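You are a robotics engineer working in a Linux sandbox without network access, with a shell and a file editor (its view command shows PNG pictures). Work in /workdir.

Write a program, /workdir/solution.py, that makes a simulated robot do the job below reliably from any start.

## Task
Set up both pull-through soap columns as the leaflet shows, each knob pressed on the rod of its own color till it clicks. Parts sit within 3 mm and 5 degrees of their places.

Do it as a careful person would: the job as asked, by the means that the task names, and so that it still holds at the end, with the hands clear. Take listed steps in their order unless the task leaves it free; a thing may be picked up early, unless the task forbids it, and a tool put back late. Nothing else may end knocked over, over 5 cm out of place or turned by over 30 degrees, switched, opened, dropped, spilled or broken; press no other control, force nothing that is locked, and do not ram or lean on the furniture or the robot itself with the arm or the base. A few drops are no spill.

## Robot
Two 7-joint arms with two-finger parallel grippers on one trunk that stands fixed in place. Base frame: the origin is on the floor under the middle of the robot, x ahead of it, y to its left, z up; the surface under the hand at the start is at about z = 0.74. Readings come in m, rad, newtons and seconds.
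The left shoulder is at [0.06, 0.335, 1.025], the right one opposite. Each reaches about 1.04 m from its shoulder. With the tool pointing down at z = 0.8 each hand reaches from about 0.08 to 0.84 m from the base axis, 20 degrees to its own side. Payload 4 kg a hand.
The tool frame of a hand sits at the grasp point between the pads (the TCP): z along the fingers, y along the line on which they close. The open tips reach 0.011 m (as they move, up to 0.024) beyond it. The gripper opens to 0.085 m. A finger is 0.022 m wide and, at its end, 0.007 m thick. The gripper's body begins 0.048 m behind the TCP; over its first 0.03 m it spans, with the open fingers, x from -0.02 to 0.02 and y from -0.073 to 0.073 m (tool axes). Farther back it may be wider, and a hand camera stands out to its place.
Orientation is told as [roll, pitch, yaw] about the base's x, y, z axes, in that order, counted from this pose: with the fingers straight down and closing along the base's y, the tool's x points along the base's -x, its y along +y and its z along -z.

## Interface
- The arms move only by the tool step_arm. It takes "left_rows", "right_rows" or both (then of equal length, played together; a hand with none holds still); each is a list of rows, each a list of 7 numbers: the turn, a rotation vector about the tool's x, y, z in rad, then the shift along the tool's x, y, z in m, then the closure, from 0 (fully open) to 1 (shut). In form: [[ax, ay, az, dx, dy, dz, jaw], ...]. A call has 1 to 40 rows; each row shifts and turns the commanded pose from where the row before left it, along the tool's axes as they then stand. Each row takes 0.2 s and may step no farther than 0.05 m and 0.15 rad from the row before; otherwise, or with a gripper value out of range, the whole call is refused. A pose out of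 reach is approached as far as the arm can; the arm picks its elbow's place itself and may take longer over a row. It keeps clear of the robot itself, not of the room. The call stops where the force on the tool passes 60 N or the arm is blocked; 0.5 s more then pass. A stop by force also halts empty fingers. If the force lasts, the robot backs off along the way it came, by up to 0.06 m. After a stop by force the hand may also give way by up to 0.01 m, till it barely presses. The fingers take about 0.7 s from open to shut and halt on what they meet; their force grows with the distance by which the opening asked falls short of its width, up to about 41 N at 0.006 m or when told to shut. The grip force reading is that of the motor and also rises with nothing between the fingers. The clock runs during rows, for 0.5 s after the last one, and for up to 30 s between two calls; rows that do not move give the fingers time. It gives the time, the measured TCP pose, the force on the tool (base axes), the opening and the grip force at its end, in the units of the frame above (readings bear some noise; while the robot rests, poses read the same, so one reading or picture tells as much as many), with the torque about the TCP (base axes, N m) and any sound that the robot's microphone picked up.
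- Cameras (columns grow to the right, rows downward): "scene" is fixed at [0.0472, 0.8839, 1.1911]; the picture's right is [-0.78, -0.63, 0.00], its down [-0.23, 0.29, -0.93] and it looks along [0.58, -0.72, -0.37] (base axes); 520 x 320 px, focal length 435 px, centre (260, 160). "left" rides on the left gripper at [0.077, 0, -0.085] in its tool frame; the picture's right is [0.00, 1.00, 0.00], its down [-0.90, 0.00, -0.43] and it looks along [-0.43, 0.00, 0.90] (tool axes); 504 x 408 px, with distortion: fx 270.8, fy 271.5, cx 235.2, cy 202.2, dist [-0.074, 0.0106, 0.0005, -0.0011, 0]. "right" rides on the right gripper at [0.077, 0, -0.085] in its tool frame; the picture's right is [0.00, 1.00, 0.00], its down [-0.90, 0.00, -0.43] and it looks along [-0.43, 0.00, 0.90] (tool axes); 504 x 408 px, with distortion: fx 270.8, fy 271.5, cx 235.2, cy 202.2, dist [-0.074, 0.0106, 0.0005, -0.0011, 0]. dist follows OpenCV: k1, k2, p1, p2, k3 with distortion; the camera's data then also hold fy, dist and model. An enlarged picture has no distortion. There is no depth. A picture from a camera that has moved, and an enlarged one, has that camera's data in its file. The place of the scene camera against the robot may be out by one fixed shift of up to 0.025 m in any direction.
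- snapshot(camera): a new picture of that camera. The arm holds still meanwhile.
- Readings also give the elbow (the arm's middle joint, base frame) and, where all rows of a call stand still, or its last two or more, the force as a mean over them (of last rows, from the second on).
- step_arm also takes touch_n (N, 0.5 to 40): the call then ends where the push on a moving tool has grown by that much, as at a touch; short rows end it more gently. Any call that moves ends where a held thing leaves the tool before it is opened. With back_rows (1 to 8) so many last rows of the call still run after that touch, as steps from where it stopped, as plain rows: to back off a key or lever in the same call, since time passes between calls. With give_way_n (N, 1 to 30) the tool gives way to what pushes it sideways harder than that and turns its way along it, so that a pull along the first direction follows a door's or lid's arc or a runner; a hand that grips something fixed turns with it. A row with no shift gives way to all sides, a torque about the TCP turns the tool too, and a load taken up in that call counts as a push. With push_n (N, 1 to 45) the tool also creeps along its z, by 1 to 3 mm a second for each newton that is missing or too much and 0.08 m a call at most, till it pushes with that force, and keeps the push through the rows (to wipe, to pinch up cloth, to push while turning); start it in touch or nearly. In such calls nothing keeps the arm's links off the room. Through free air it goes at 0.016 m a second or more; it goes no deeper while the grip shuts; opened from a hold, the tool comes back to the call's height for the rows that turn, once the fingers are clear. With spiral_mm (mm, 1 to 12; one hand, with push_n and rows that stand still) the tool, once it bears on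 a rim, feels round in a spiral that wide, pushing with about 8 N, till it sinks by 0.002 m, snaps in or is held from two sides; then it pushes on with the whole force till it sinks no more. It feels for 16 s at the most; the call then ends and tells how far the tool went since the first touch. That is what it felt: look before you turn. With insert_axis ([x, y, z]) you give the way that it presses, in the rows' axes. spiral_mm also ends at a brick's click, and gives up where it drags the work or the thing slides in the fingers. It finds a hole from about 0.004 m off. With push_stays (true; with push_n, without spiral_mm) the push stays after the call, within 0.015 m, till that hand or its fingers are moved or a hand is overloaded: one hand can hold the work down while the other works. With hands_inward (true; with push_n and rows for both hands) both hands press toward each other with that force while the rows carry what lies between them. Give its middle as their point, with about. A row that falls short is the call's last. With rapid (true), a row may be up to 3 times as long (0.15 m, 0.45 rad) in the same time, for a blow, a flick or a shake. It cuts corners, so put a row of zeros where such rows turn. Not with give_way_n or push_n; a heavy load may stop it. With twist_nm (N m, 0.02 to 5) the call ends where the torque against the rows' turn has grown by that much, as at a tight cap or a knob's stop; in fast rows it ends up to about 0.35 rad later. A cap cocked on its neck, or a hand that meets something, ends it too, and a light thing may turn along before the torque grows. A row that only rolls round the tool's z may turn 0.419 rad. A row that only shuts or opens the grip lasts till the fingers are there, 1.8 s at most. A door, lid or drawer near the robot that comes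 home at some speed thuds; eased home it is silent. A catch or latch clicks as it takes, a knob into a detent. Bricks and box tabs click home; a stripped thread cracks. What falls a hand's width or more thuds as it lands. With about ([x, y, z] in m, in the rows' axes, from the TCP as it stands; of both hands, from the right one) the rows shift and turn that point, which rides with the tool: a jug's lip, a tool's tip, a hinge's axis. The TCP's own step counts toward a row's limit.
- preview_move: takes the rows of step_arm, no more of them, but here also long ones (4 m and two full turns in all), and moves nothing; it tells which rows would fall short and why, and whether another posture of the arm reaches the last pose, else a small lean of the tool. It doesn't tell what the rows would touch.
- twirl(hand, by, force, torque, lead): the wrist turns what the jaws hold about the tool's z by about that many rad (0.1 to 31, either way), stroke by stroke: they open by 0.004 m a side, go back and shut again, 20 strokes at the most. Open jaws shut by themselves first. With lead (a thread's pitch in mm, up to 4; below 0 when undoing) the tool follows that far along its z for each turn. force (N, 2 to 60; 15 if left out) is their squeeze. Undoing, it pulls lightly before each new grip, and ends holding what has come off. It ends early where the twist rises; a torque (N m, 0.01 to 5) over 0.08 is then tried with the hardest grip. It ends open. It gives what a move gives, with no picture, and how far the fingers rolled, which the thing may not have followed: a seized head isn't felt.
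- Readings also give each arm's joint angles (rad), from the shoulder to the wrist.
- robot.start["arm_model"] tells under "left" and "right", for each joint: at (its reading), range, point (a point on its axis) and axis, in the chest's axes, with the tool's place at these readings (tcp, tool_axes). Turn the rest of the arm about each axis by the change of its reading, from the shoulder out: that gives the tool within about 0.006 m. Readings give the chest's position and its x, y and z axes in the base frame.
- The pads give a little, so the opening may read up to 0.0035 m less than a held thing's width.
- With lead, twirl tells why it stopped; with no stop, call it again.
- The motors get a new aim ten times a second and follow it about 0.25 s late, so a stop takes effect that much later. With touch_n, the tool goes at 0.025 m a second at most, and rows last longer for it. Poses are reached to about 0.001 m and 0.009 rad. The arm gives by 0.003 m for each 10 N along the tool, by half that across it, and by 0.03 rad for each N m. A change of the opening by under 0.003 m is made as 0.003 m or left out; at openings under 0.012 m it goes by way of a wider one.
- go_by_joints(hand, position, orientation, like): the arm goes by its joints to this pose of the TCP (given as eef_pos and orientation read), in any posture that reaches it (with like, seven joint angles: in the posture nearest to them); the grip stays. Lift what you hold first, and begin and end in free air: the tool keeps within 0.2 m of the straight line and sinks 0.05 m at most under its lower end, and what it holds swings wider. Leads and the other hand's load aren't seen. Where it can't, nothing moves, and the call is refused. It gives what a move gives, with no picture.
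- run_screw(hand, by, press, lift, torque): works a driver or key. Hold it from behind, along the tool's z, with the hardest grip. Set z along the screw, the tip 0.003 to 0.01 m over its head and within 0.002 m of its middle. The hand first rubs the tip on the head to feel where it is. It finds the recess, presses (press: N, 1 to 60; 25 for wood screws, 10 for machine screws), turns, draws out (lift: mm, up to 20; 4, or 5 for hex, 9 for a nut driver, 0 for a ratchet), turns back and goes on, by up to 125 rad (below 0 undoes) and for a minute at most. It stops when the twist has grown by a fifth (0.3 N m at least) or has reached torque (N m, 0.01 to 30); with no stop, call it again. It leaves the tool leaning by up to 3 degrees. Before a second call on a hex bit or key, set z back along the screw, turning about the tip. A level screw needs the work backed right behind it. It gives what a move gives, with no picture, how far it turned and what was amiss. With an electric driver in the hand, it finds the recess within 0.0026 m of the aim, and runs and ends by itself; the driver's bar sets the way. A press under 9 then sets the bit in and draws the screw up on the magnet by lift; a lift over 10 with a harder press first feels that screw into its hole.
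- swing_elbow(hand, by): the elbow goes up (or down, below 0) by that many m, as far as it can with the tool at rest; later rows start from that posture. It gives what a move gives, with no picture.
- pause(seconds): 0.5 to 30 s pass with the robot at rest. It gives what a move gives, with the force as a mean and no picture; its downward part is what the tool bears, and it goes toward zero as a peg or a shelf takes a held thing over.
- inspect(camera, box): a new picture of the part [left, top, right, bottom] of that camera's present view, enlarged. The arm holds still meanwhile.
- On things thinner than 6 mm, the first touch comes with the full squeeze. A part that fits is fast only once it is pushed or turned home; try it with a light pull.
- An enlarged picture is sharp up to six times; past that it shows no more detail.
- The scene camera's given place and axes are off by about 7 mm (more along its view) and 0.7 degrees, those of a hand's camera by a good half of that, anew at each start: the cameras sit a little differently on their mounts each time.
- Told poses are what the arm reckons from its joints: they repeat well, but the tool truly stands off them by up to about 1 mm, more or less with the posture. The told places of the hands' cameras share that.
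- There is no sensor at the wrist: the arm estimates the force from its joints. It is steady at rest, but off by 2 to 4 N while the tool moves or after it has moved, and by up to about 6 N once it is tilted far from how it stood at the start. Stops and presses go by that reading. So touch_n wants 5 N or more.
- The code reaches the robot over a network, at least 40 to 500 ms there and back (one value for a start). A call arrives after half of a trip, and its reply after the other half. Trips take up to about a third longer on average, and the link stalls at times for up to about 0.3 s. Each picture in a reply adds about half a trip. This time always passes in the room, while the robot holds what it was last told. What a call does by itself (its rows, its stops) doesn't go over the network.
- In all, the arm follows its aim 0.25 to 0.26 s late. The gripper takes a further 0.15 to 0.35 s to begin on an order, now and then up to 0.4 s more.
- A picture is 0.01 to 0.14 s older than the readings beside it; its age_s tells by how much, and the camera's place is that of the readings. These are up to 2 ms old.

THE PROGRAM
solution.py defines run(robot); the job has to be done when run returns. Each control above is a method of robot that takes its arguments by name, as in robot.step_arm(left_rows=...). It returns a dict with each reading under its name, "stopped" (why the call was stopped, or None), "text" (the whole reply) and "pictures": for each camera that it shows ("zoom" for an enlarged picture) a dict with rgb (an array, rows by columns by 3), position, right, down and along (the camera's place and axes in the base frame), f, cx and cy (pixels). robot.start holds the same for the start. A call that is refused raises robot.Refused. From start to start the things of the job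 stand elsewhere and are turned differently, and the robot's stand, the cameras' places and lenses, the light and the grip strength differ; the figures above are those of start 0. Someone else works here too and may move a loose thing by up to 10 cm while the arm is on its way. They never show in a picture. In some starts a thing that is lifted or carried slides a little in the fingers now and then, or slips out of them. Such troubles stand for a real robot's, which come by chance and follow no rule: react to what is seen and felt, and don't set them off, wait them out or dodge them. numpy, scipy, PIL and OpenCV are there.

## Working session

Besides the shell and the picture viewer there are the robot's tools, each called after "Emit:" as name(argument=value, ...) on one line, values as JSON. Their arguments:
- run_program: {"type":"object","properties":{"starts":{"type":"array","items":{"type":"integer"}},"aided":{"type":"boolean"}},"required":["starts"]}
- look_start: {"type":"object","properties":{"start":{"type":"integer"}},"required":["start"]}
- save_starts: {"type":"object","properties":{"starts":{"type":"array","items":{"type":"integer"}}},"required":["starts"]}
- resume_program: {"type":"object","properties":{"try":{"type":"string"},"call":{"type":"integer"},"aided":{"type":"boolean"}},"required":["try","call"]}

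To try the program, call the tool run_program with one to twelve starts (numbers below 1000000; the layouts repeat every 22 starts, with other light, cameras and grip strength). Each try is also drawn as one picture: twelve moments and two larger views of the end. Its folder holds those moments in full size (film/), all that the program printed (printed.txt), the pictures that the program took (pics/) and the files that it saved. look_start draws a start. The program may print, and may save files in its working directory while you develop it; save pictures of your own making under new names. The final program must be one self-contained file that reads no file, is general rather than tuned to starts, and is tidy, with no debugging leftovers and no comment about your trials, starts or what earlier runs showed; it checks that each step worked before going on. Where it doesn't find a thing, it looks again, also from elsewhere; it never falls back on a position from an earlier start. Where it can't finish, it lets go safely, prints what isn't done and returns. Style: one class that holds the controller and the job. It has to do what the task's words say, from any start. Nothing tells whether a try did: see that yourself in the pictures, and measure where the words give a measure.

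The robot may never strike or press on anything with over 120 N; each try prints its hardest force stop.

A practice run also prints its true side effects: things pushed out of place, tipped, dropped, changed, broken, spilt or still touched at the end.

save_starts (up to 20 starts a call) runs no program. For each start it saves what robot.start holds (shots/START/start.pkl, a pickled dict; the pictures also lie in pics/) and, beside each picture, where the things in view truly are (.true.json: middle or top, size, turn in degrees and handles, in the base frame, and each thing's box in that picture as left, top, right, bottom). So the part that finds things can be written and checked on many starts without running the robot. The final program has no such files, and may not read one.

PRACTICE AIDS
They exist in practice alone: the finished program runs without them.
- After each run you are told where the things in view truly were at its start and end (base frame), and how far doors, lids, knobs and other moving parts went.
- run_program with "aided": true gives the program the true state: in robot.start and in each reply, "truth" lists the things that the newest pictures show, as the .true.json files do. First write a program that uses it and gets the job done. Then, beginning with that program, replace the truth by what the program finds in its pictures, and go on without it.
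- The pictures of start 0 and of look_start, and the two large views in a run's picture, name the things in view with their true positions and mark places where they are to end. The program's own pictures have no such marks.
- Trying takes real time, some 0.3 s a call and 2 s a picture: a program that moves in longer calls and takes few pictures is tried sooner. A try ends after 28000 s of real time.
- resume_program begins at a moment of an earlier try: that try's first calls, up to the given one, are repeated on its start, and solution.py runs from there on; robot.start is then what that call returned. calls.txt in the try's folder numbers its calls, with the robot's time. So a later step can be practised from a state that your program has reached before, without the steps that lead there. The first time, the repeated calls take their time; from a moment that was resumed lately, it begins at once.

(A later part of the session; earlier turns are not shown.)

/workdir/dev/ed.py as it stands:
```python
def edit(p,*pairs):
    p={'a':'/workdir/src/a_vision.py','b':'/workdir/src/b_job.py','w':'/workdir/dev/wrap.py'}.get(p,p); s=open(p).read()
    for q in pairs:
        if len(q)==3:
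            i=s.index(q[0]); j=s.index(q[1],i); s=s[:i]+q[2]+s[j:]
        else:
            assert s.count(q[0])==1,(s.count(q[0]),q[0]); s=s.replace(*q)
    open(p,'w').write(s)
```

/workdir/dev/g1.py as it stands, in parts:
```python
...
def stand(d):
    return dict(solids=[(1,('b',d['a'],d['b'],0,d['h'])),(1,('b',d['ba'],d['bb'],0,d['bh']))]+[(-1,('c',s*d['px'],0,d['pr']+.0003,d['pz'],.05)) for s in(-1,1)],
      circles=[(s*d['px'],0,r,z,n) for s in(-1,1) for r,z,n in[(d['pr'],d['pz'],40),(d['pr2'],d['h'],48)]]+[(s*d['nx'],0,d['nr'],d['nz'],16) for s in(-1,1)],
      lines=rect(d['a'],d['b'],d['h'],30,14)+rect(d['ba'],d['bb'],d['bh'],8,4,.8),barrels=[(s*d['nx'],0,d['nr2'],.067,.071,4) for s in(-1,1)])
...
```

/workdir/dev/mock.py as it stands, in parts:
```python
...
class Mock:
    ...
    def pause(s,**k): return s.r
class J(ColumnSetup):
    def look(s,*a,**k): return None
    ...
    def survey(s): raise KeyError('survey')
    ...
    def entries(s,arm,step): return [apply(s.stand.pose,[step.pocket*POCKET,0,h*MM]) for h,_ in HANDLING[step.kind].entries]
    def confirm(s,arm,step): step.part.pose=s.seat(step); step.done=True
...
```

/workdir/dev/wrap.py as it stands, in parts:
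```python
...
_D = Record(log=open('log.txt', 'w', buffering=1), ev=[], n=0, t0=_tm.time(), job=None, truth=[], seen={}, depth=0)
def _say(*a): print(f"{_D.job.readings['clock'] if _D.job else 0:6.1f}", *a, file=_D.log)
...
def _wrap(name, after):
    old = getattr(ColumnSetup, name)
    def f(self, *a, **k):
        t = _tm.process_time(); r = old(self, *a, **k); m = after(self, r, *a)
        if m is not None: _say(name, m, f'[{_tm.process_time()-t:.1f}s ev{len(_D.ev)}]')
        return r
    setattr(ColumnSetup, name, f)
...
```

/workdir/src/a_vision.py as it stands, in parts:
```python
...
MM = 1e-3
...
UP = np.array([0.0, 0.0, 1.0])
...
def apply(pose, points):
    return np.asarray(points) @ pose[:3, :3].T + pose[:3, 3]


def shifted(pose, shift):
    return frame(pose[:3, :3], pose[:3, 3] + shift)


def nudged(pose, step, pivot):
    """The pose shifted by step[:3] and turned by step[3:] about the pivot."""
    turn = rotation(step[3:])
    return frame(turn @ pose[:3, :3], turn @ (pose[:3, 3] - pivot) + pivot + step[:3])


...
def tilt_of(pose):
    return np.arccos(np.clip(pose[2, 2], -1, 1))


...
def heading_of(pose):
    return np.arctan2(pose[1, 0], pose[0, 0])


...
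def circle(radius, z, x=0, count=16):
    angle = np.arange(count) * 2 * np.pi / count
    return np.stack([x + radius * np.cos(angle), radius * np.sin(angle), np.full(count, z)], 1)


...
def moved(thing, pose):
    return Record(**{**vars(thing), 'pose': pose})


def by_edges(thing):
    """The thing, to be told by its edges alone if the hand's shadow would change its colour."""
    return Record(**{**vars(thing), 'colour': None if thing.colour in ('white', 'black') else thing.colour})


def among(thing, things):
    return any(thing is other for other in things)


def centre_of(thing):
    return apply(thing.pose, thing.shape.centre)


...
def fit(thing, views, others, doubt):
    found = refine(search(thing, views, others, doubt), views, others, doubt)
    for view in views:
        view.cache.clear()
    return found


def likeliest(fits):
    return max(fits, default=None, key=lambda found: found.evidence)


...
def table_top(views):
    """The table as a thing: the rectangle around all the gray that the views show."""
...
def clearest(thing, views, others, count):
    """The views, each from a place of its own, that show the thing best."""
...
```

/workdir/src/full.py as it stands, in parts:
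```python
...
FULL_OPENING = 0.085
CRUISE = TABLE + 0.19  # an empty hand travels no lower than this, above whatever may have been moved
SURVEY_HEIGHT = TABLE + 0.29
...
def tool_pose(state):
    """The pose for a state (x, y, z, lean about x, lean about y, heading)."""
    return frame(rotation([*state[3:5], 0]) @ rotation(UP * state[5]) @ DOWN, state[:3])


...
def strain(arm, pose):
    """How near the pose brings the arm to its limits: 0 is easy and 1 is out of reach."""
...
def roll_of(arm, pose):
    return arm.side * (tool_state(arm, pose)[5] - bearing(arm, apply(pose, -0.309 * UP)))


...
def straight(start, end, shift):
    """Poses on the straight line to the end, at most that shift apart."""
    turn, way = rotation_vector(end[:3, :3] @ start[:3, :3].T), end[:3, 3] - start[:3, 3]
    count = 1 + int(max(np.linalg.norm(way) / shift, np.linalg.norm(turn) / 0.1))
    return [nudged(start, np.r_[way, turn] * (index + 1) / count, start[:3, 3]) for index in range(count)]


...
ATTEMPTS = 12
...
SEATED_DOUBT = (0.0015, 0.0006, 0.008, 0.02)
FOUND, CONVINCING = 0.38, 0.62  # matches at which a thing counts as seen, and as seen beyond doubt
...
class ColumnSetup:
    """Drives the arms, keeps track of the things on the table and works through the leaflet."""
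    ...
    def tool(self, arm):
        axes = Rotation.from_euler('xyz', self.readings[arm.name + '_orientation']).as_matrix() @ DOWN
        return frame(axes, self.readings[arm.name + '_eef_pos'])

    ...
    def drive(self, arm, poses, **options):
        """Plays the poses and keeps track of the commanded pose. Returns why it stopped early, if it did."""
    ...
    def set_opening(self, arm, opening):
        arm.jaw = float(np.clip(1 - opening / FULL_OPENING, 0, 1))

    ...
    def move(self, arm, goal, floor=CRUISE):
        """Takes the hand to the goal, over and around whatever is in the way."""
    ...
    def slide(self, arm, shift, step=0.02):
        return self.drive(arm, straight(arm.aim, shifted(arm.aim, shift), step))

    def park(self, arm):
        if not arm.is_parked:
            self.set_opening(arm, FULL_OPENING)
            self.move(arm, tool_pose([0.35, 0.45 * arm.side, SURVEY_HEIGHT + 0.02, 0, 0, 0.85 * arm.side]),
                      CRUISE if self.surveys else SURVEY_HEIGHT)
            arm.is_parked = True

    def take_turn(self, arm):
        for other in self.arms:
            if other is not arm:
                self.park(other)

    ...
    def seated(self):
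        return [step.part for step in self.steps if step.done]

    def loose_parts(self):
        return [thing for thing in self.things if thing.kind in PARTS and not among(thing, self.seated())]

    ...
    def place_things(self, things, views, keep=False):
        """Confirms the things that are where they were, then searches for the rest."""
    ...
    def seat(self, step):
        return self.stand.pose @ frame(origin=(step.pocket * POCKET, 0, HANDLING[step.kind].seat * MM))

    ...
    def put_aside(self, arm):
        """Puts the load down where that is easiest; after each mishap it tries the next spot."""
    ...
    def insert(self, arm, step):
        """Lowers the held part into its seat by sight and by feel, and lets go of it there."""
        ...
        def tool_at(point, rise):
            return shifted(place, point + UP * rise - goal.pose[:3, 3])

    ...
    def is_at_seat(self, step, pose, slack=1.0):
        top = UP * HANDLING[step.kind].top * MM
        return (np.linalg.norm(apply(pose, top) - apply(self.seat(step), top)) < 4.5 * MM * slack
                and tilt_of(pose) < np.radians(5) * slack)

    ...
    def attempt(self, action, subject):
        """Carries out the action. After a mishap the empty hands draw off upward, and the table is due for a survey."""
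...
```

```bash
cd /workdir && python - <<'E'
import sys; sys.path.insert(0,'dev')
from ed import edit
edit('b',
("""    def park(self, arm):
""","    def take_turn(self, arm):",'''    def park(self, arm):
        """Takes the open hand out of the way, where the arm can also get out of a twisted posture."""
        if arm.is_parked:
            return
        place, heading = [0.35, 0.45 * arm.side, SURVEY_HEIGHT + 0.06], 0.85 * arm.side
        self.set_opening(arm, FULL_OPENING)
        self.move(arm, tool_pose([*place, 0, 0, heading]), CRUISE if self.surveys else SURVEY_HEIGHT)
        joints = self.readings[arm.name + '_joint angles']
        if abs(joints[0]) > 1.6 or abs(joints[4]) > 0.8:
            self.readings.update(self.robot.go_by_joints(hand=arm.name, position=place, orientation=[0, 0, heading], like=EASY_POSTURE))
            arm.aim = self.tool(arm)
        arm.is_parked = True

'''),
("WRIST_SOLIDS = [","EASY_POSTURE = [-0.4, 0.1, 0.0, 1.7, 0.0, 1.3, 2.6]\nWRIST_SOLIDS = ["),
("part=None, done=False, clicked=False)","part=None, done=False, clicked=False, attempts=0)"),
("""        self.heard = ''
        for force in (8, 12, 16):""","""        self.heard = ''
        if step.kind == 'tube':
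            self.drive(arm, straight(arm.aim, tool_at(entries[0] - lag, -0.006), 0.0015), touch_n=8)
            self.level_yoke(arm, step)
        for force in (8, 12, 16):"""),
("    def has_clicked(self):",'''    def level_yoke(self, arm, step):
        """With the tube's foot just inside the yoke, which tips at a touch: circles the tube till the yoke lies level."""
        host = next(other for other in self.steps if other.kind == 'yoke')
        level, middle = self.seat(host), arm.aim
        hinge, axis = apply(level, [step.pocket * 24 * MM, 0, 0]), level[:3, 1] * step.pocket
        guesses = [moved(by_edges(host.part), nudged(level, np.r_[0, 0, 0, axis * angle], hinge)) for angle in (0, 0.08, 0.16)]
        for radius in (1.2, 2.0, 2.8, 0):
            view = self.look(arm, [host.part], 0.01)
            found = likeliest([fit(guess, [view], self.others(host.part), (0.0015, 0.001, 0.03, 0.02)) for guess in guesses])
            if tilt_of(found.pose) < 0.04:
                return
            self.drive(arm, [shifted(middle, point * MM) for point in circle(radius, 0, count=14)] + [middle])
        self.slide(arm, UP * 0.022, 0.003)
        raise RuntimeError('the tube tips the yoke')

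    def has_clicked(self):'''),
("""        things, views = [thing for thing in self.things if not among(thing, self.seated())], sum(views.values(), [])
        self.table, checked = table_top(views), []
""","""        views, checked = sum(views.values(), []), []
        self.table = table_top(views)
        self.check_seated(views)
        things = [thing for thing in self.things if not among(thing, self.seated())]
"""),
("    def reach_over(self, point):",'''    def check_seated(self, views):
        """Takes back each step whose part has nothing on it yet and is no longer in its place."""
        self.place_things([self.stand], views)
        for index, step in enumerate(self.steps):
            if step.done and not any(later.done and later.pocket * step.pocket >= 0 for later in self.steps[index + 1:]):
                part, others = by_edges(step.part), self.others(step.part)
                if fit(part, clearest(part, views, others, 3), others, SEATED_DOUBT).match < FOUND + 0.1:
                    step.done = self.sits_in_place(self.reach_over(centre_of(part)), step)

    def reach_over(self, point):'''),
('''    def confirm(self, arm, step):
        """Looks whether the part sits in its place."""
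''','''    def sits_in_place(self, arm, step):
'''),
("""        if found.match < FOUND or not self.is_at_seat(step, found.pose):
            raise RuntimeError(f'the {part.kind} does not sit in its place')
        step.done = True
""","""        return found.match > FOUND and self.is_at_seat(step, found.pose)
"""),
("""        parts = [part for part in self.loose_parts() if (part.kind, part.colour) == (step.kind, step.colour)]
        if self.is_stale or self.stand.pose is None or all(part.pose is None for part in parts):
            self.survey()
        parts = [part for part in parts if part.pose is not None]
        if not parts:
            raise RuntimeError(f'the {step.kind} was not found')
""","""        parts = [part for part in self.loose_parts() if (part.kind, part.colour) == (step.kind, step.colour) and part.pose is not None]
        if not parts:
            raise RuntimeError(f'the {step.kind} was not found')
"""),
("""    def advance(self, step):
        \"\"\"Takes the step's part one move further: to its seat, or to a better place to start from.\"\"\"
        arm = next((arm for arm in self.arms if arm.load), None)
        if arm and arm.mishaps > 1:
            self.put_aside(arm)
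            return
""","""    def next_step(self):
        return next((step for step in self.steps if not step.done), None)

    def advance(self, step):
        \"\"\"Takes the step's part one move further: to its seat, or to a better place to start from.\"\"\"
        arm = next((arm for arm in self.arms if arm.load), None)
        if arm and arm.mishaps > 1:
            self.put_aside(arm)
            return
        if not arm and self.is_stale:
            self.survey()
            if step is not self.next_step():
                return
"""),
("""        self.confirm(arm, step)
""","""        step.done = self.sits_in_place(arm, step)
        if not step.done:
            raise RuntimeError(f'the {step.kind} does not sit in its place')
"""),
("except (RuntimeError, self.robot.Refused) as mishap:","except Exception as mishap:"),
("""        for step in self.steps:
            for _ in range(ATTEMPTS):
                if not step.done:
                    self.attempt(self.advance, step)
            if not step.done:
                break
""","""        for arm in self.arms:
            self.attempt(self.park, arm)
        while (step := self.next_step()) and step.attempts < ATTEMPTS:
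            step.attempts += 1
            self.attempt(self.advance, step)
"""),
)
edit('w',
("np.round(r[h+'_joint angles'], 1).tolist()[3:], *extra)","np.round(r[h+'_joint angles'], 1).tolist(), *extra, *[l[:90] for l in r['text'].split('\\n') if 'out of reach' in l])"),
("_wrap('confirm', lambda s, r, a, st: f\"{st.kind} OK\")","_wrap('sits_in_place', lambda s, r, a, st: f\"{st.kind} {r}\")"),
("('locate_stand', 'entries', 'confirm', 'calibrate')","('locate_stand', 'entries', 'sits_in_place', 'calibrate', 'level_yoke', 'check_seated')"),
("except Exception as e: _say('TROUBLE', repr(e)); raise","except Exception as e: _say('TROUBLE', repr(e), '' if isinstance(e, RuntimeError) else _tb.format_exc()); raise"),
("import resource as _rs","""_en = ColumnSetup.entries
def _entries(self, arm, step):
    r = _en(self, arm, step)
    if step.kind == 'tube' and _DEV.get('offset') and step.attempts == 1:
        a = _D.g.uniform(0, 6.28); r[0] = r[0] + np.array([np.cos(a), np.sin(a), 0]) * _DEV['offset'] * MM; _say('FORCED OFFSET', np.degrees(a - heading_of(self.stand.pose)).round() % 360)
    return r
ColumnSetup.entries = _entries
import resource as _rs"""),
("_D.cut = None\n    _D.drops","_D.cut = None; _D.g = _g\n    _D.drops"),
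)
E
cat dev/build.py; cat dev/mock.py | head -70
```

```text
import sys
s=open('/workdir/src/a_vision.py').read()+open('/workdir/src/b_job.py').read()
open('/workdir/src/full.py','w').write(s)
if 'final' not in sys.argv:
    opt={a.split('=')[0]:eval(a.split('=')[1]) for a in sys.argv[1:]}
    s+=f'\n_DEV = {opt!r}\n'+open('/workdir/dev/wrap.py').read()
open('/workdir/solution.py','w').write(s)
compile(s,'solution.py','exec')
import sys,time,pickle; sys.path[:0]=['/workdir/dev','/workdir/src']
import full as S
from full import *
from data import truth
class Mock:
    class Refused(Exception): pass
    def __init__(s,n):
        s.start=pickle.load(open(f'/workdir/shots/{n}/start.pkl','rb')); s.r=dict(s.start); s.job=None; s.t=0; s.floor=None
    def step_arm(s,touch_n=None,**k):
        (key,rows),=k.items(); h=key[:-5]; arm=[a for a in s.job.arms if a.name==h][0]; T=s.job.tool(arm); assert 0<len(rows)<=40,len(rows)
        for r in rows:
            assert np.linalg.norm(r[:3])<=.15 and np.linalg.norm(r[3:6])<=.05 and 0<=r[6]<=1,r
            T=T@frame(rotation(r[:3]),r[3:6]); s.worst=max(getattr(s,'worst',0),np.linalg.norm(apply(T,-.309*UP)-arm.shoulder))
        s.t+=.2*len(rows)+.6
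        roll=arm.side*(tool_state(arm,T)[5]-bearing(arm,apply(T,-.309*UP)))
        w=.085*(1-rows[-1][6])
        if w==0: w=s.width
        s.r.update({h+'_eef_pos':T[:3,3],h+'_orientation':Rotation.from_matrix(T[:3,:3]@DOWN).as_euler('xyz'),h+'_width':w,h+'_joint angles':[0]*6+[2.9-roll],'stopped':None,'text':'click'})
        return s.r
    def preview_move(s,**k):
        (key,rows),=k.items(); assert 0<len(rows)<=40,len(rows); return {'text':'every row is in reach'}
    def pause(s,**k): return s.r
class J(ColumnSetup):
    def look(s,*a,**k): return None
    def locate(s,*a): pass
    def survey(s): raise KeyError('survey')
    def locate_stand(s,*a): pass
    def measure_load(s,*a): pass
    def entries(s,arm,step): return [apply(s.stand.pose,[step.pocket*POCKET,0,h*MM]) for h,_ in HANDLING[step.kind].entries]
    def confirm(s,arm,step): step.part.pose=s.seat(step); step.done=True
    def fetch(s,part,step):
        s.robot.width=HANDLING[part.kind].width*MM; a=super().fetch(part,step); p=s.last
        s.msg+=f" {part.kind[0]}{a.name[0].upper()}{np.degrees(tilt_of(p.hold@frame(DOWN))):.0f}{'' if p.goal.step else '*'}/{p.cost:.1f}"; return a
    def plan(s,*a): s.last=super().plan(*a); return s.last
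def load(n):
    r=Mock(n); j=J(r); r.job=j; j.msg=f'{n}'; j.surveys=1
    W,j.table=pickle.load(open('/workdir/dev/worlds.pkl','rb'))[n]; j.is_stale=False
    for w in W:
        w=Record(**{**vars(new_thing(*w[:3])),'match':w[3]})
        t=[t for t in j.things if t.kind==w.kind and t.pose is None and (t.colour==w.colour)]
        if not t: continue
        if n==11 and w.kind=='tube' and w.match<.3: w.pose=frame(origin=np.array([q for q in truth(n) if 'tube' in q['name'] and q['centre'][1]<0][0]['centre'])-[0,0,.045])
        if w.kind=='knob' and w.colour=='pink' and n in(15,16): w.pose=frame(rotation(UP*(1.5 if n==15 else -.3))@rotation([0,1.66,0])); w.pose[:3,3]=np.array([q for q in truth(n) if 'pink knob' in q['name']][0]['centre'])-w.pose[:3,2]*.011
        if w.kind in PARTS and way_of(w.pose)=='lying': w=settled(w,[b for b in j.others() if b.kind=='board'])
        if w.kind=='yoke': w=settled(w,[b for b in j.others() if b.kind=='board'])
        j.adopt(t[0],w)
    return r,j
if __name__=='__main__':
  for n in map(int,sys.argv[1:]):
    r,j=load(n); t=time.time()
    try: j.run()
    except KeyError: pass
    print(j.msg,f'sim {r.t:.0f} cpu {time.time()-t:.0f} reach {r.worst:.3f}',flush=True)
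```

```bash
cd /workdir && python - <<'E'
import sys; sys.path.insert(0,'dev')
from ed import edit
edit('b',
("""        for radius in (1.2, 2.0, 2.8, 0):
""","""        for radius in (0, 1.2, 2.0, 2.8):
            if radius:
                self.drive(arm, [shifted(middle, point * MM) for point in circle(radius, 0, count=14)] + [middle])
"""),
("""                return
            self.drive(arm, [shifted(middle, point * MM) for point in circle(radius, 0, count=14)] + [middle])
""","""                return
"""))
edit('/workdir/dev/mock.py',("def survey(s): raise KeyError('survey')","def survey(s): raise SystemExit('survey')\n    def level_yoke(s,*a): pass"),
("def confirm(s,arm,step): step.part.pose=s.seat(step); step.done=True","def sits_in_place(s,arm,step): step.part.pose=s.seat(step); return True"),
("except KeyError: pass","except SystemExit: pass"),
("    def pause(s,**k): return s.r","    def pause(s,**k): return s.r\n    def go_by_joints(s,**k): return s.r"))
E
grep -n "KeyError" dev/t11.py; sed -i 's/KeyError/SystemExit/' dev/t11.py; python dev/build.py offset=1.8 drops=1 among=[0,1,2,3,4,5,6] seed=1 && OMP_NUM_THREADS=1 timeout 500 python dev/mock.py 11 12 2>&1 | tail -12 | cut -c1-200; python - <<'E'
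import sys; sys.path.insert(0,'/workdir/src')
from full import *
for s in (1,-1):
    a=Record(side=s,shoulder=np.array([0.06, 0.335 * s, 1.025])); p=tool_pose([0.35,0.45*s,SURVEY_HEIGHT+.06,0,0,.85*s]); print(strain(a,p),roll_of(a,p), np.linalg.norm(apply(p,-.309*UP)-a.shoulder))
E
```

```text
17:        except KeyError: pass
Both columns are set up.
11 cR0/0.0 cL0/0.3 yL0/0.8 tL0/0.0 tR0/0.0 rR0/0.0 rL0/0.0 gL0/0.1 gR0/0.0 kR0/0.6 kR0/0.7 sim 285 cpu 9 reach 0.715
Both columns are set up.
12 cR0/0.1 cL0/0.6 yL0/0.0 tL0/0.2 tR0/0.0 rR0/0.0 rL0/0.0 gL0/0.5 gR0/0.1 kR0/1.2 kR12/1.3 sim 279 cpu 9 reach 0.665
0.0 0.4724698045764619 0.48703285310130784
0.0 0.4724698045764615 0.48703285310130784
```

```bash
cd /workdir && python - <<'E'
import sys; sys.path.insert(0,'dev')
from ed import edit
edit('b',("place, heading = [0.35, 0.45 * arm.side, SURVEY_HEIGHT + 0.06], 0.85 * arm.side","place, heading = [0.42, 0.52 * arm.side, SURVEY_HEIGHT + 0.05], arm.side * 1.0"),
("EASY_POSTURE = [-0.4, 0.1, 0.0, 1.7, 0.0, 1.3, 2.6]","EASY_POSTURE = [-0.5, 0.3, 0.0, 1.5, 0.0, 1.3, 2.6]"))
E
python dev/build.py offset=1.8 drops=1 among=[0,1,2,3,4,5,6] seed=1
```

```text
(no output)
```

Emit:
run_program(starts=[11,12,0,1,2,5,7,8], aided=true)

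```text
start 11: the program ran to its end; ended at 753 s after 523 calls; force stops 0; side effects: none; picture: runs/016_start11/film.png
truly, at the start (base frame, m): column stand middle [0.578, -0.062, 0.777], turned -27.0 degrees; double ring yoke middle [0.692, 0.21, 0.75], turned -100.0 degrees; end cup middle [0.388, 0.273, 0.755], turned -177.0 degrees; column tube middle [0.596, 0.365, 0.791], turned 15.0 degrees; pink disc rod middle [0.593, 0.208, 0.809], turned -65.0 degrees; spoked rod guide middle [0.473, 0.293, 0.753], turned 167.0 degrees; end cup middle [0.697, -0.341, 0.756], turned 123.0 degrees; column tube middle [0.575, -0.44, 0.789], turned -123.0 degrees; teal disc rod middle [0.432, -0.293, 0.809], turned 123.0 degrees; spoked rod guide middle [0.407, -0.375, 0.753], turned -114.0 degrees; pink knob middle [0.615, -0.265, 0.757], turned 66.0 degrees; teal knob middle [0.621, -0.34, 0.757], turned 76.0 degrees; left column parts board middle [0.557, 0.301, 0.746], turned -100.0 degrees; right column parts board middle [0.556, -0.316, 0.746], turned -92.0 degrees
truly, at the end (base frame, m): column stand middle [0.578, -0.062, 0.777], turned -26.0 degrees; double ring yoke middle [0.579, -0.063, 0.81], turned -26.0 degrees; end cup middle [0.522, -0.034, 0.767], turned -176.0 degrees; column tube middle [0.522, -0.035, 0.806], turned 16.0 degrees; pink disc rod middle [0.522, -0.035, 0.824], turned -64.0 degrees; spoked rod guide middle [0.522, -0.035, 0.852], turned 168.0 degrees; end cup middle [0.636, -0.091, 0.767], turned 138.0 degrees; column tube middle [0.637, -0.09, 0.806], turned -153.0 degrees; teal disc rod middle [0.637, -0.089, 0.824], turned 123.0 degrees; spoked rod guide middle [0.637, -0.089, 0.852], turned -108.0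 degrees; pink knob middle [0.522, -0.035, 0.888], turned 66.0 degrees; teal knob middle [0.637, -0.089, 0.888], turned 73.0 degrees; right column parts board middle [0.556, -0.316, 0.746], turned -92.0 degrees; left column parts board middle [0.557, 0.301, 0.746], turned -100.0 degrees
Mishap: the cup cannot be put down as it is held.
Mishap: the cup cannot be put down as it is held.
Mishap: the tube slipped out of the right hand.
Mishap: the rod was not seen at the same place twice.
Both columns are set up.

start 12: the program ran to its end; ended at 546 s after 394 calls; force stops 0; side effects: none; picture: runs/016_start12/film.png
truly, at the start (base frame, m): column stand middle [0.511, 0.105, 0.777], turned 106.0 degrees; double ring yoke middle [0.579, 0.501, 0.75], turned 82.0 degrees; end cup middle [0.323, 0.324, 0.756], turned 23.0 degrees; column tube middle [0.381, 0.51, 0.79], turned -24.0 degrees; pink disc rod middle [0.401, 0.377, 0.809], turned 147.0 degrees; spoked rod guide middle [0.306, 0.447, 0.753], turned -175.0 degrees; end cup middle [0.31, -0.052, 0.756], turned -120.0 degrees; column tube middle [0.478, -0.282, 0.791], turned -154.0 degrees; teal disc rod middle [0.486, -0.136, 0.809], turned 138.0 degrees; spoked rod guide middle [0.351, -0.228, 0.753], turned -5.0 degrees; pink knob middle [0.454, -0.051, 0.755], turned 17.0 degrees; teal knob middle [0.593, -0.172, 0.755], turned -63.0 degrees; right column parts board middle [0.43, -0.168, 0.746], turned -95.0 degrees; left column parts board middle [0.466, 0.401, 0.746], turned -82.0 degrees; column mould leaflet middle [0.83, 0.085, 0.873], turned -84.0 degrees
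truly, at the end (base frame, m): column stand middle [0.511, 0.105, 0.777], turned 106.0 degrees; double ring yoke middle [0.511, 0.106, 0.81], turned 105.0 degrees; end cup middle [0.494, 0.167, 0.767], turned 22.0 degrees; column tube middle [0.494, 0.168, 0.806], turned -28.0 degrees; pink disc rod middle [0.495, 0.169, 0.824], turned 147.0 degrees; spoked rod guide middle [0.495, 0.169, 0.852], turned -176.0 degrees; end cup middle [0.528, 0.045, 0.767], turned -135.0 degrees; column tube middle [0.528, 0.045, 0.806], turned -154.0 degrees; teal disc rod middle [0.527, 0.045, 0.824], turned 139.0 degrees; spoked rod guide middle [0.528, 0.045, 0.852], turned -6.0 degrees; pink knob middle [0.495, 0.169, 0.888], turned 6.0 degrees; teal knob middle [0.527, 0.045, 0.888], turned -58.0 degrees; left column parts board middle [0.466, 0.401, 0.746], turned -82.0 degrees; thumb nut middle [0.518, -0.718, 0.746], turned -90.0 degrees; thumb nut middle [0.592, -0.718, 0.746], turned -90.0 degrees
Mishap: the yoke slipped out of the left hand.
Both columns are set up.

start 0: the program ran to its end; ended at 757 s after 429 calls; force stops 0; side effects: none; picture: runs/016_start0/film.png
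truly, at the start (base frame, m): column stand middle [0.602, 0.073, 0.777], turned -87.0 degrees; double ring yoke middle [0.665, 0.438, 0.75], turned -120.0 degrees; end cup middle [0.518, 0.394, 0.756], turned 133.0 degrees; column tube middle [0.627, 0.265, 0.791], turned -70.0 degrees; pink disc rod middle [0.545, 0.316, 0.809], turned -87.0 degrees; spoked rod guide middle [0.404, 0.427, 0.753], turned -21.0 degrees; end cup middle [0.389, -0.132, 0.755], turned -19.0 degrees; column tube middle [0.662, -0.129, 0.791], turned -130.0 degrees; teal disc rod middle [0.589, -0.339, 0.809], turned -19.0 degrees; spoked rod guide middle [0.697, -0.324, 0.753], turned 127.0 degrees; pink knob middle [0.572, -0.118, 0.755], turned 159.0 degrees; teal knob middle [0.478, -0.171, 0.757], turned -129.0 degrees; right column parts board middle [0.552, -0.236, 0.746], turned -89.0 degrees; left column parts board middle [0.543, 0.366, 0.746], turned -87.0 degrees
truly, at the end (base frame, m): column stand middle [0.602, 0.073, 0.777], turned -87.0 degrees; double ring yoke middle [0.602, 0.074, 0.81], turned -87.0 degrees; end cup middle [0.599, 0.137, 0.767], turned 144.0 degrees; column tube middle [0.599, 0.137, 0.806], turned -71.0 degrees; pink disc rod middle [0.599, 0.138, 0.824], turned -87.0 degrees; spoked rod guide middle [0.599, 0.137, 0.852], turned -20.0 degrees; end cup middle [0.606, 0.01, 0.767], turned -35.0 degrees; column tube middle [0.606, 0.011, 0.806], turned -130.0 degrees; teal disc rod middle [0.606, 0.012, 0.824], turned -16.0 degrees; spoked rod guide middle [0.606, 0.011, 0.852], turned 127.0 degrees; pink knob middle [0.599, 0.138, 0.888], turned 34.0 degrees; teal knob middle [0.606, 0.012, 0.888], turned -120.0 degrees; left column parts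 board middle [0.543, 0.366, 0.746], turned -87.0 degrees
Mishap: the cup slipped out of the left hand.
Mishap: the yoke slipped out of the left hand.
Both columns are set up.

start 1: the program ran to its end; ended at 999 s after 569 calls; force stops 0; side effects: none; picture: runs/016_start1/film.png
truly, at the start (base frame, m): column stand middle [0.562, -0.046, 0.777], turned 152.0 degrees; double ring yoke middle [0.603, 0.255, 0.75], turned -91.0 degrees; end cup middle [0.42, 0.227, 0.756], turned 1.0 degrees; column tube middle [0.452, 0.36, 0.791], turned -179.0 degrees; pink disc rod middle [0.342, 0.196, 0.809], turned -43.0 degrees; spoked rod guide middle [0.365, 0.308, 0.753], turned 168.0 degrees; end cup middle [0.408, -0.214, 0.756], turned 116.0 degrees; column tube middle [0.579, -0.199, 0.79], turned -175.0 degrees; teal disc rod middle [0.455, -0.312, 0.809], turned 173.0 degrees; spoked rod guide middle [0.365, -0.439, 0.752], turned 49.0 degrees; pink knob middle [0.629, -0.318, 0.757], turned 77.0 degrees; teal knob middle [0.643, -0.232, 0.757], turned 178.0 degrees; left column parts board middle [0.491, 0.258, 0.746], turned -91.0 degrees; right column parts board middle [0.49, -0.32, 0.746], turned -90.0 degrees
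truly, at the end (base frame, m): column stand middle [0.561, -0.045, 0.777], turned 152.0 degrees; double ring yoke middle [0.563, -0.047, 0.821], turned -27.0 degrees; end cup middle [0.504, -0.016, 0.767], turned 0.0 degrees; column tube middle [0.503, -0.016, 0.806], turned 180.0 degrees; pink disc rod middle [0.342, 0.196, 0.809], turned -43.0 degrees; spoked rod guide middle [0.365, 0.308, 0.753], turned 168.0 degrees; end cup middle [0.618, -0.076, 0.767], turned 90.0 degrees; column tube middle [0.381, 0.02, 0.785], turned -172.0 degrees; teal disc rod middle [0.455, -0.312, 0.809], turned 173.0 degrees; spoked rod guide middle [0.365, -0.439, 0.752], turned 49.0 degrees; pink knob middle [0.629, -0.318, 0.757], turned 77.0 degrees; teal knob middle [0.643, -0.232, 0.757], turned 178.0 degrees; right column parts board middle [0.49, -0.32, 0.746], turned -90.0 degrees; left column parts board middle [0.491, 0.258, 0.746], turned -91.0 degrees
Mishap: the cup slipped out of the right hand.
Mishap: the yoke slipped out of the left hand.
Mishap: the tube stuck 13 mm above its seat.
Mishap: the tube tips the yoke.
Mishap: the tube tips the yoke.
Mishap: the tube tips the yoke.
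Mishap: the tube tips the yoke.
Mishap: the tube tips the yoke.
Mishap: the tube tips the yoke.
Mishap: the tube tips the yoke.
Not done: tube, teal rod, pink rod, white guide, white guide, teal knob, pink knob.

start 2: the program ran to its end; ended at 664 s after 427 calls; force stops 0; side effects: none; picture: runs/016_start2/film.png
truly, at the start (base frame, m): column stand middle [0.489, 0.049, 0.777], turned 68.0 degrees; double ring yoke middle [0.551, 0.411, 0.75], turned -97.0 degrees; end cup middle [0.334, 0.282, 0.756], turned 80.0 degrees; column tube middle [0.428, 0.417, 0.791], turned 30.0 degrees; pink disc rod middle [0.404, 0.238, 0.809], turned 147.0 degrees; spoked rod guide middle [0.344, 0.417, 0.753], turned -86.0 degrees; end cup middle [0.292, -0.15, 0.755], turned 103.0 degrees; column tube middle [0.522, -0.158, 0.788], turned 69.0 degrees; teal disc rod middle [0.353, -0.27, 0.809], turned -51.0 degrees; spoked rod guide middle [0.454, -0.274, 0.753], turned -93.0 degrees; pink knob middle [0.376, -0.375, 0.757], turned 57.0 degrees; teal knob middle [0.305, -0.391, 0.755], turned -118.0 degrees; right column parts board middle [0.376, -0.273, 0.746], turned -93.0 degrees; left column parts board middle [0.409, 0.347, 0.746], turned -97.0 degrees; column mould leaflet middle [0.727, -0.063, 0.873], turned -93.0 degrees
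truly, at the end (base frame, m): column stand middle [0.489, 0.049, 0.777], turned 68.0 degrees; double ring yoke middle [0.489, 0.05, 0.81], turned -111.0 degrees; end cup middle [0.513, 0.109, 0.767], turned 92.0 degrees; column tube middle [0.514, 0.109, 0.806], turned 33.0 degrees; pink disc rod middle [0.514, 0.11, 0.824], turned 147.0 degrees; spoked rod guide middle [0.514, 0.11, 0.852], turned -85.0 degrees; end cup middle [0.466, -0.01, 0.767], turned 103.0 degrees; column tube middle [0.466, -0.01, 0.806], turned 69.0 degrees; teal disc rod middle [0.467, -0.01, 0.824], turned -51.0 degrees; spoked rod guide middle [0.467, -0.01, 0.852], turned -93.0 degrees; pink knob middle [0.514, 0.11, 0.888], turned 58.0 degrees; teal knob middle [0.467, -0.01, 0.888], turned -115.0 degrees; left column parts board middle [0.409, 0.347, 0.746], turned -97.0 degrees; right column parts board middle [0.376, -0.273, 0.746], turned -93.0 degrees; thumb nut middle [0.468, -0.818, 0.746], turned -90.0 degrees
Mishap: the cup slipped out of the left hand.
Mishap: the cup was not found.
Both columns are set up.

start 5: the program ran to its end; ended at 1364 s after 937 calls; force stops 0; side effects: none; picture: runs/016_start5/film.png
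truly, at the start (base frame, m): column stand middle [0.571, -0.023, 0.777], turned 87.0 degrees; double ring yoke middle [0.65, 0.276, 0.75], turned 179.0 degrees; end cup middle [0.37, 0.255, 0.756], turned -180.0 degrees; column tube middle [0.337, 0.149, 0.789], turned 122.0 degrees; pink disc rod middle [0.496, 0.206, 0.809], turned -85.0 degrees; spoked rod guide middle [0.358, 0.35, 0.753], turned -58.0 degrees; end cup middle [0.638, -0.406, 0.756], turned -162.0 degrees; column tube middle [0.477, -0.416, 0.791], turned -81.0 degrees; teal disc rod middle [0.585, -0.225, 0.809], turned -110.0 degrees; spoked rod guide middle [0.379, -0.439, 0.752], turned -144.0 degrees; pink knob middle [0.507, -0.202, 0.755], turned -90.0 degrees; teal knob middle [0.548, -0.308, 0.757], turned -144.0 degrees; right column parts board middle [0.49, -0.32, 0.746], turned -90.0 degrees; left column parts board middle [0.492, 0.256, 0.746], turned -85.0 degrees
truly, at the end (base frame, m): column stand middle [0.572, -0.023, 0.777], turned 87.0 degrees; double ring yoke middle [0.572, -0.023, 0.81], turned 85.0 degrees; end cup middle [0.576, 0.041, 0.767], turned 180.0 degrees; column tube middle [0.577, 0.04, 0.806], turned 121.0 degrees; pink disc rod middle [0.578, 0.04, 0.824], turned -86.0 degrees; spoked rod guide middle [0.577, 0.04, 0.852], turned -58.0 degrees; end cup middle [0.568, -0.087, 0.767], turned 174.0 degrees; column tube middle [0.567, -0.086, 0.806], turned -81.0 degrees; teal disc rod middle [0.568, -0.086, 0.824], turned -109.0 degrees; spoked rod guide middle [0.568, -0.086, 0.852], turned -144.0 degrees; pink knob middle [0.578, 0.04, 0.888], turned -92.0 degrees; teal knob middle [0.568, -0.086, 0.888], turned -143.0 degrees; right column parts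 board middle [0.49, -0.32, 0.746], turned -90.0 degrees; left column parts board middle [0.492, 0.256, 0.746], turned -85.0 degrees
Mishap: the cup slipped out of the right hand.
Mishap: the yoke slipped out of the left hand.
Mishap: the tube slipped out of the right hand.
Mishap: the knob did not click.
Mishap: the knob did not click.
Mishap: the knob did not click.
Mishap: the knob did not click.
Mishap: the knob did not click.
Mishap: the knob did not click.
Mishap: the knob did not click.
Mishap: the knob did not click.
Mishap: the knob did not click.
Mishap: the knob did not click.
Mishap: the knob did not click.
Mishap: the knob did not click.
Not done: pink knob.

start 7: the program ran to its end; ended at 542 s after 388 calls; force stops 0; side effects: none; picture: runs/016_start7/film.png
truly, at the start (base frame, m): column stand middle [0.539, 0.01, 0.777], turned 152.0 degrees; double ring yoke middle [0.598, 0.233, 0.75], turned -115.0 degrees; end cup middle [0.336, 0.339, 0.755], turned -38.0 degrees; column tube middle [0.524, 0.386, 0.791], turned -64.0 degrees; pink disc rod middle [0.487, 0.276, 0.809], turned -113.0 degrees; spoked rod guide middle [0.643, 0.394, 0.752], turned -113.0 degrees; end cup middle [0.574, -0.249, 0.756], turned -101.0 degrees; column tube middle [0.561, -0.326, 0.791], turned 85.0 degrees; teal disc rod middle [0.431, -0.353, 0.809], turned 55.0 degrees; spoked rod guide middle [0.348, -0.357, 0.752], turned -22.0 degrees; pink knob middle [0.682, -0.315, 0.751], turned -112.0 degrees; teal knob middle [0.502, -0.163, 0.757], turned -108.0 degrees; left column parts board middle [0.507, 0.322, 0.746], turned -113.0 degrees; right column parts board middle [0.514, -0.267, 0.746], turned -90.0 degrees; column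 mould leaflet middle [0.912, -0.019, 0.873], turned -82.0 degrees
truly, at the end (base frame, m): column stand middle [0.539, 0.01, 0.777], turned 152.0 degrees; double ring yoke middle [0.539, 0.01, 0.81], turned -27.0 degrees; end cup middle [0.483, 0.04, 0.767], turned 157.0 degrees; column tube middle [0.483, 0.04, 0.806], turned -60.0 degrees; pink disc rod middle [0.483, 0.041, 0.824], turned -113.0 degrees; spoked rod guide middle [0.483, 0.04, 0.852], turned -111.0 degrees; end cup middle [0.597, -0.019, 0.767], turned -70.0 degrees; column tube middle [0.597, -0.019, 0.806], turned 85.0 degrees; teal disc rod middle [0.597, -0.018, 0.824], turned 58.0 degrees; spoked rod guide middle [0.597, -0.018, 0.852], turned -26.0 degrees; pink knob middle [0.483, 0.041, 0.888], turned -112.0 degrees; teal knob middle [0.597, -0.018, 0.888], turned -109.0 degrees; left column parts board middle [0.507, 0.322, 0.746], turned -113.0 degrees; right column parts board middle [0.514, -0.267, 0.746], turned -90.0 degrees
Mishap: the tube slipped out of the left hand.
Both columns are set up.

start 8: the program ran to its end; ended at 557 s after 394 calls; force stops 0; side effects: none; picture: runs/016_start8/film.png
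truly, at the start (base frame, m): column stand middle [0.469, 0.08, 0.777], turned 56.0 degrees; double ring yoke middle [0.587, 0.354, 0.75], turned 2.0 degrees; end cup middle [0.372, 0.327, 0.756], turned 121.0 degrees; column tube middle [0.45, 0.443, 0.791], turned -20.0 degrees; pink disc rod middle [0.293, 0.396, 0.809], turned -99.0 degrees; spoked rod guide middle [0.323, 0.476, 0.752], turned 131.0 degrees; end cup middle [0.302, -0.232, 0.756], turned 18.0 degrees; column tube middle [0.511, -0.334, 0.791], turned -93.0 degrees; teal disc rod middle [0.461, -0.259, 0.809], turned -29.0 degrees; spoked rod guide middle [0.543, -0.127, 0.752], turned -90.0 degrees; pink knob middle [0.303, -0.329, 0.757], turned 175.0 degrees; teal knob middle [0.492, -0.193, 0.757], turned -178.0 degrees; right column parts board middle [0.436, -0.259, 0.746], turned -84.0 degrees; left column parts board middle [0.44, 0.36, 0.746], turned -90.0 degrees; column mould leaflet middle [0.807, -0.037, 0.873], turned -92.0 degrees
truly, at the end (base frame, m): column stand middle [0.469, 0.08, 0.777], turned 56.0 degrees; double ring yoke middle [0.469, 0.08, 0.81], turned 55.0 degrees; end cup middle [0.505, 0.132, 0.767], turned 120.0 degrees; column tube middle [0.506, 0.132, 0.806], turned -23.0 degrees; pink disc rod middle [0.506, 0.133, 0.824], turned -100.0 degrees; spoked rod guide middle [0.506, 0.132, 0.852], turned 130.0 degrees; end cup middle [0.434, 0.027, 0.767], turned 18.0 degrees; column tube middle [0.433, 0.028, 0.806], turned -94.0 degrees; teal disc rod middle [0.433, 0.029, 0.824], turned -31.0 degrees; spoked rod guide middle [0.433, 0.029, 0.852], turned -91.0 degrees; pink knob middle [0.506, 0.133, 0.888], turned 68.0 degrees; teal knob middle [0.433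, 0.029, 0.888], turned 177.0 degrees; left column parts board middle [0.44, 0.36, 0.746], turned -90.0 degrees; right column parts board middle [0.436, -0.259, 0.746], turned -84.0 degrees; thumb nut middle [0.518, -0.768, 0.746], turned -90.0 degrees
Mishap: the tube slipped out of the left hand.
Both columns are set up.
```

```bash
cd /workdir; cat > dev/lg.sh <<'E'
#!/bin/bash
# lg.sh RUN from to : compact log
awk -v a=$2 -v b=$3 '$1+0>=a && $1+0<=b' /workdir/runs/$1/log.txt | sed -E 's/ j \[[^]]*\]//; s/stopped in row ([0-9]+) \((left|right) hand\): the force on the tool changed by as much as was asked/TOUCH@\1/; s/\{.touch_n.: ([0-9]+)\}/T\1/; s/, / /g; s/ +/ /g; s/locate_stand stand/LS/' | cut -c1-${4:-150}
E
chmod +x dev/lg.sh; grep -n -E "TROUBLE|FORCED" runs/016_start1/log.txt | head -12 | cut -c1-100; grep -n -E "TROUBLE" runs/016_start5/log.txt | sed -n 4p;  grep -h "level_yoke" runs/016_*/log.txt | awk '{print $5,$10}' | paste - - - | sort | awk '{print}' | tr '\t\n' ' |' | cut -c1-1800
```

```text
81: 174.4 FORCED DROP
83: 177.9 TROUBLE RuntimeError('the cup slipped out of the right hand') 
185: 332.6 TROUBLE RuntimeError('the yoke slipped out of the left hand') 
259: 451.1 FORCED OFFSET 328.0
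291: 497.1 FORCED OFFSET 174.0
313: 528.5 TROUBLE RuntimeError('the tube stuck 13 mm above its seat') 
339: 555.5 TROUBLE RuntimeError('the tube tips the yoke') 
418: 675.8 TROUBLE RuntimeError('the tube tips the yoke') 
443: 701.9 TROUBLE RuntimeError('the tube tips the yoke') 
516: 812.6 TROUBLE RuntimeError('the tube tips the yoke') 
541: 838.9 TROUBLE RuntimeError('the tube tips the yoke') 
615: 954.0 TROUBLE RuntimeError('the tube tips the yoke') 
517: 737.4 TROUBLE RuntimeError('the knob did not click') 
m0.37 t4.5 m0.41 t4.9 m0.49 t11.6|m0.40 t3.3 m0.41 t3.3 m0.42 t7.3|m0.42 t2.6 m0.45 t6.1 m0.50 t13.9|m0.42 t3.8 m0.40 t3.9 m0.43 t7.2|m0.43 t0.4 m0.45 t6.4 m0.55 t14.3|m0.43 t0.9 m0.46 t8.9 m0.48 t13.1|m0.43 t0.9 m0.51 t9.5 m0.56 t12.2|m0.43 t2.3 m0.48 t9.0 m0.50 t12.2|m0.43 t3.0 m0.47 t8.7 m0.49 t11.3|m0.43 t6.7 m0.48 t8.7 m0.52 t13.0|m0.44 t0.3 m0.43 t4.5 m0.51 t13.3|m0.44 t1.3 m0.46 t6.2 m0.47 t10.1|m0.44 t1.5 m0.43 t4.8 m0.45 t8.4|m0.44 t2.5 m0.48 t7.0 m0.49 t13.0|m0.45 t1.9 m0.52 t10.1 m0.52 t11.1|m0.45 t2.0 m0.45 t7.7 m0.50 t13.1|m0.45 t3.3 m0.49 t6.5 m0.53 t12.7|m0.45 t6.2 m0.41 t5.5 m0.45 t13.2|m0.46 t1.5 m0.42 t4.9 m0.47 t10.9|m0.46 t2.9 m0.45 t4.6 m0.49 t13.0|m0.47 t2.4 m0.46 t4.8 m0.54 t12.2|m0.47 t3.0 m0.52 t10.1 m0.55 t13.7|m0.47 t3.9 m0.48 t8.2 m0.59 t14.9|m0.48 t1.9 m0.52 t8.8 m0.54 t11.1|m0.48 t2.5 m0.51 t7.4 m0.56 t13.7|m0.49 t1.2 m0.45 t4.5 m0.55 t11.9|m0.51 t6.7 m0.47 t5.1 m0.55 t15.1|m0.51 t8.3 m0.51 t9.2 m0.53 t14.5|m0.70 t0.8 m0.69 t1.2 m0.69 t1.4|m0.77 t5.4 m0.77 t5.5 m0.77 t5.7|m0.78 t4.9 m0.78 t5.1 m0.78 t5.4|m0.81 t0.3 m0.81 t0.3 m0.81 t0.2|m0.82 t0.1 m0.82 t0.1 m0.66 t4.4|m0.82 t0.3 m0.82 t0.4 m0.81 t0.6|m0.83 t0.3 m0.83 t0.2 m0.84 t0.4|m0.83 t0.6 m0.82 t0.7 m0.82 t1.7|m0.86 t0.3 m0.86 t0.4 m0.86 t0.7|m0.86 t0.3 m0.86 t0.5 m0.86 t0.6|m0.86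 t0.4 m0.84 t0.4 m0.84 t0.8|m0.86 t1.0 m0.85 t1.0 m0.85 t1.6|m0.86 t1.6 m0.86 t1.6 m0.86 t2.7|m0.87 t0.3 m0.87 t0.5 m0.87 t0.7|m0.87 t0.5 m0.87 t0.4 m0.85 t2.5|m0.88 t0.4 m0.86 t0.1 m0.86 t0.2|m0.89 t0.3 m0.89 t0.3 m0.89 t0.3|m0.90 t0.1 m0.90 t0.1 m0.90 t0.0|
```

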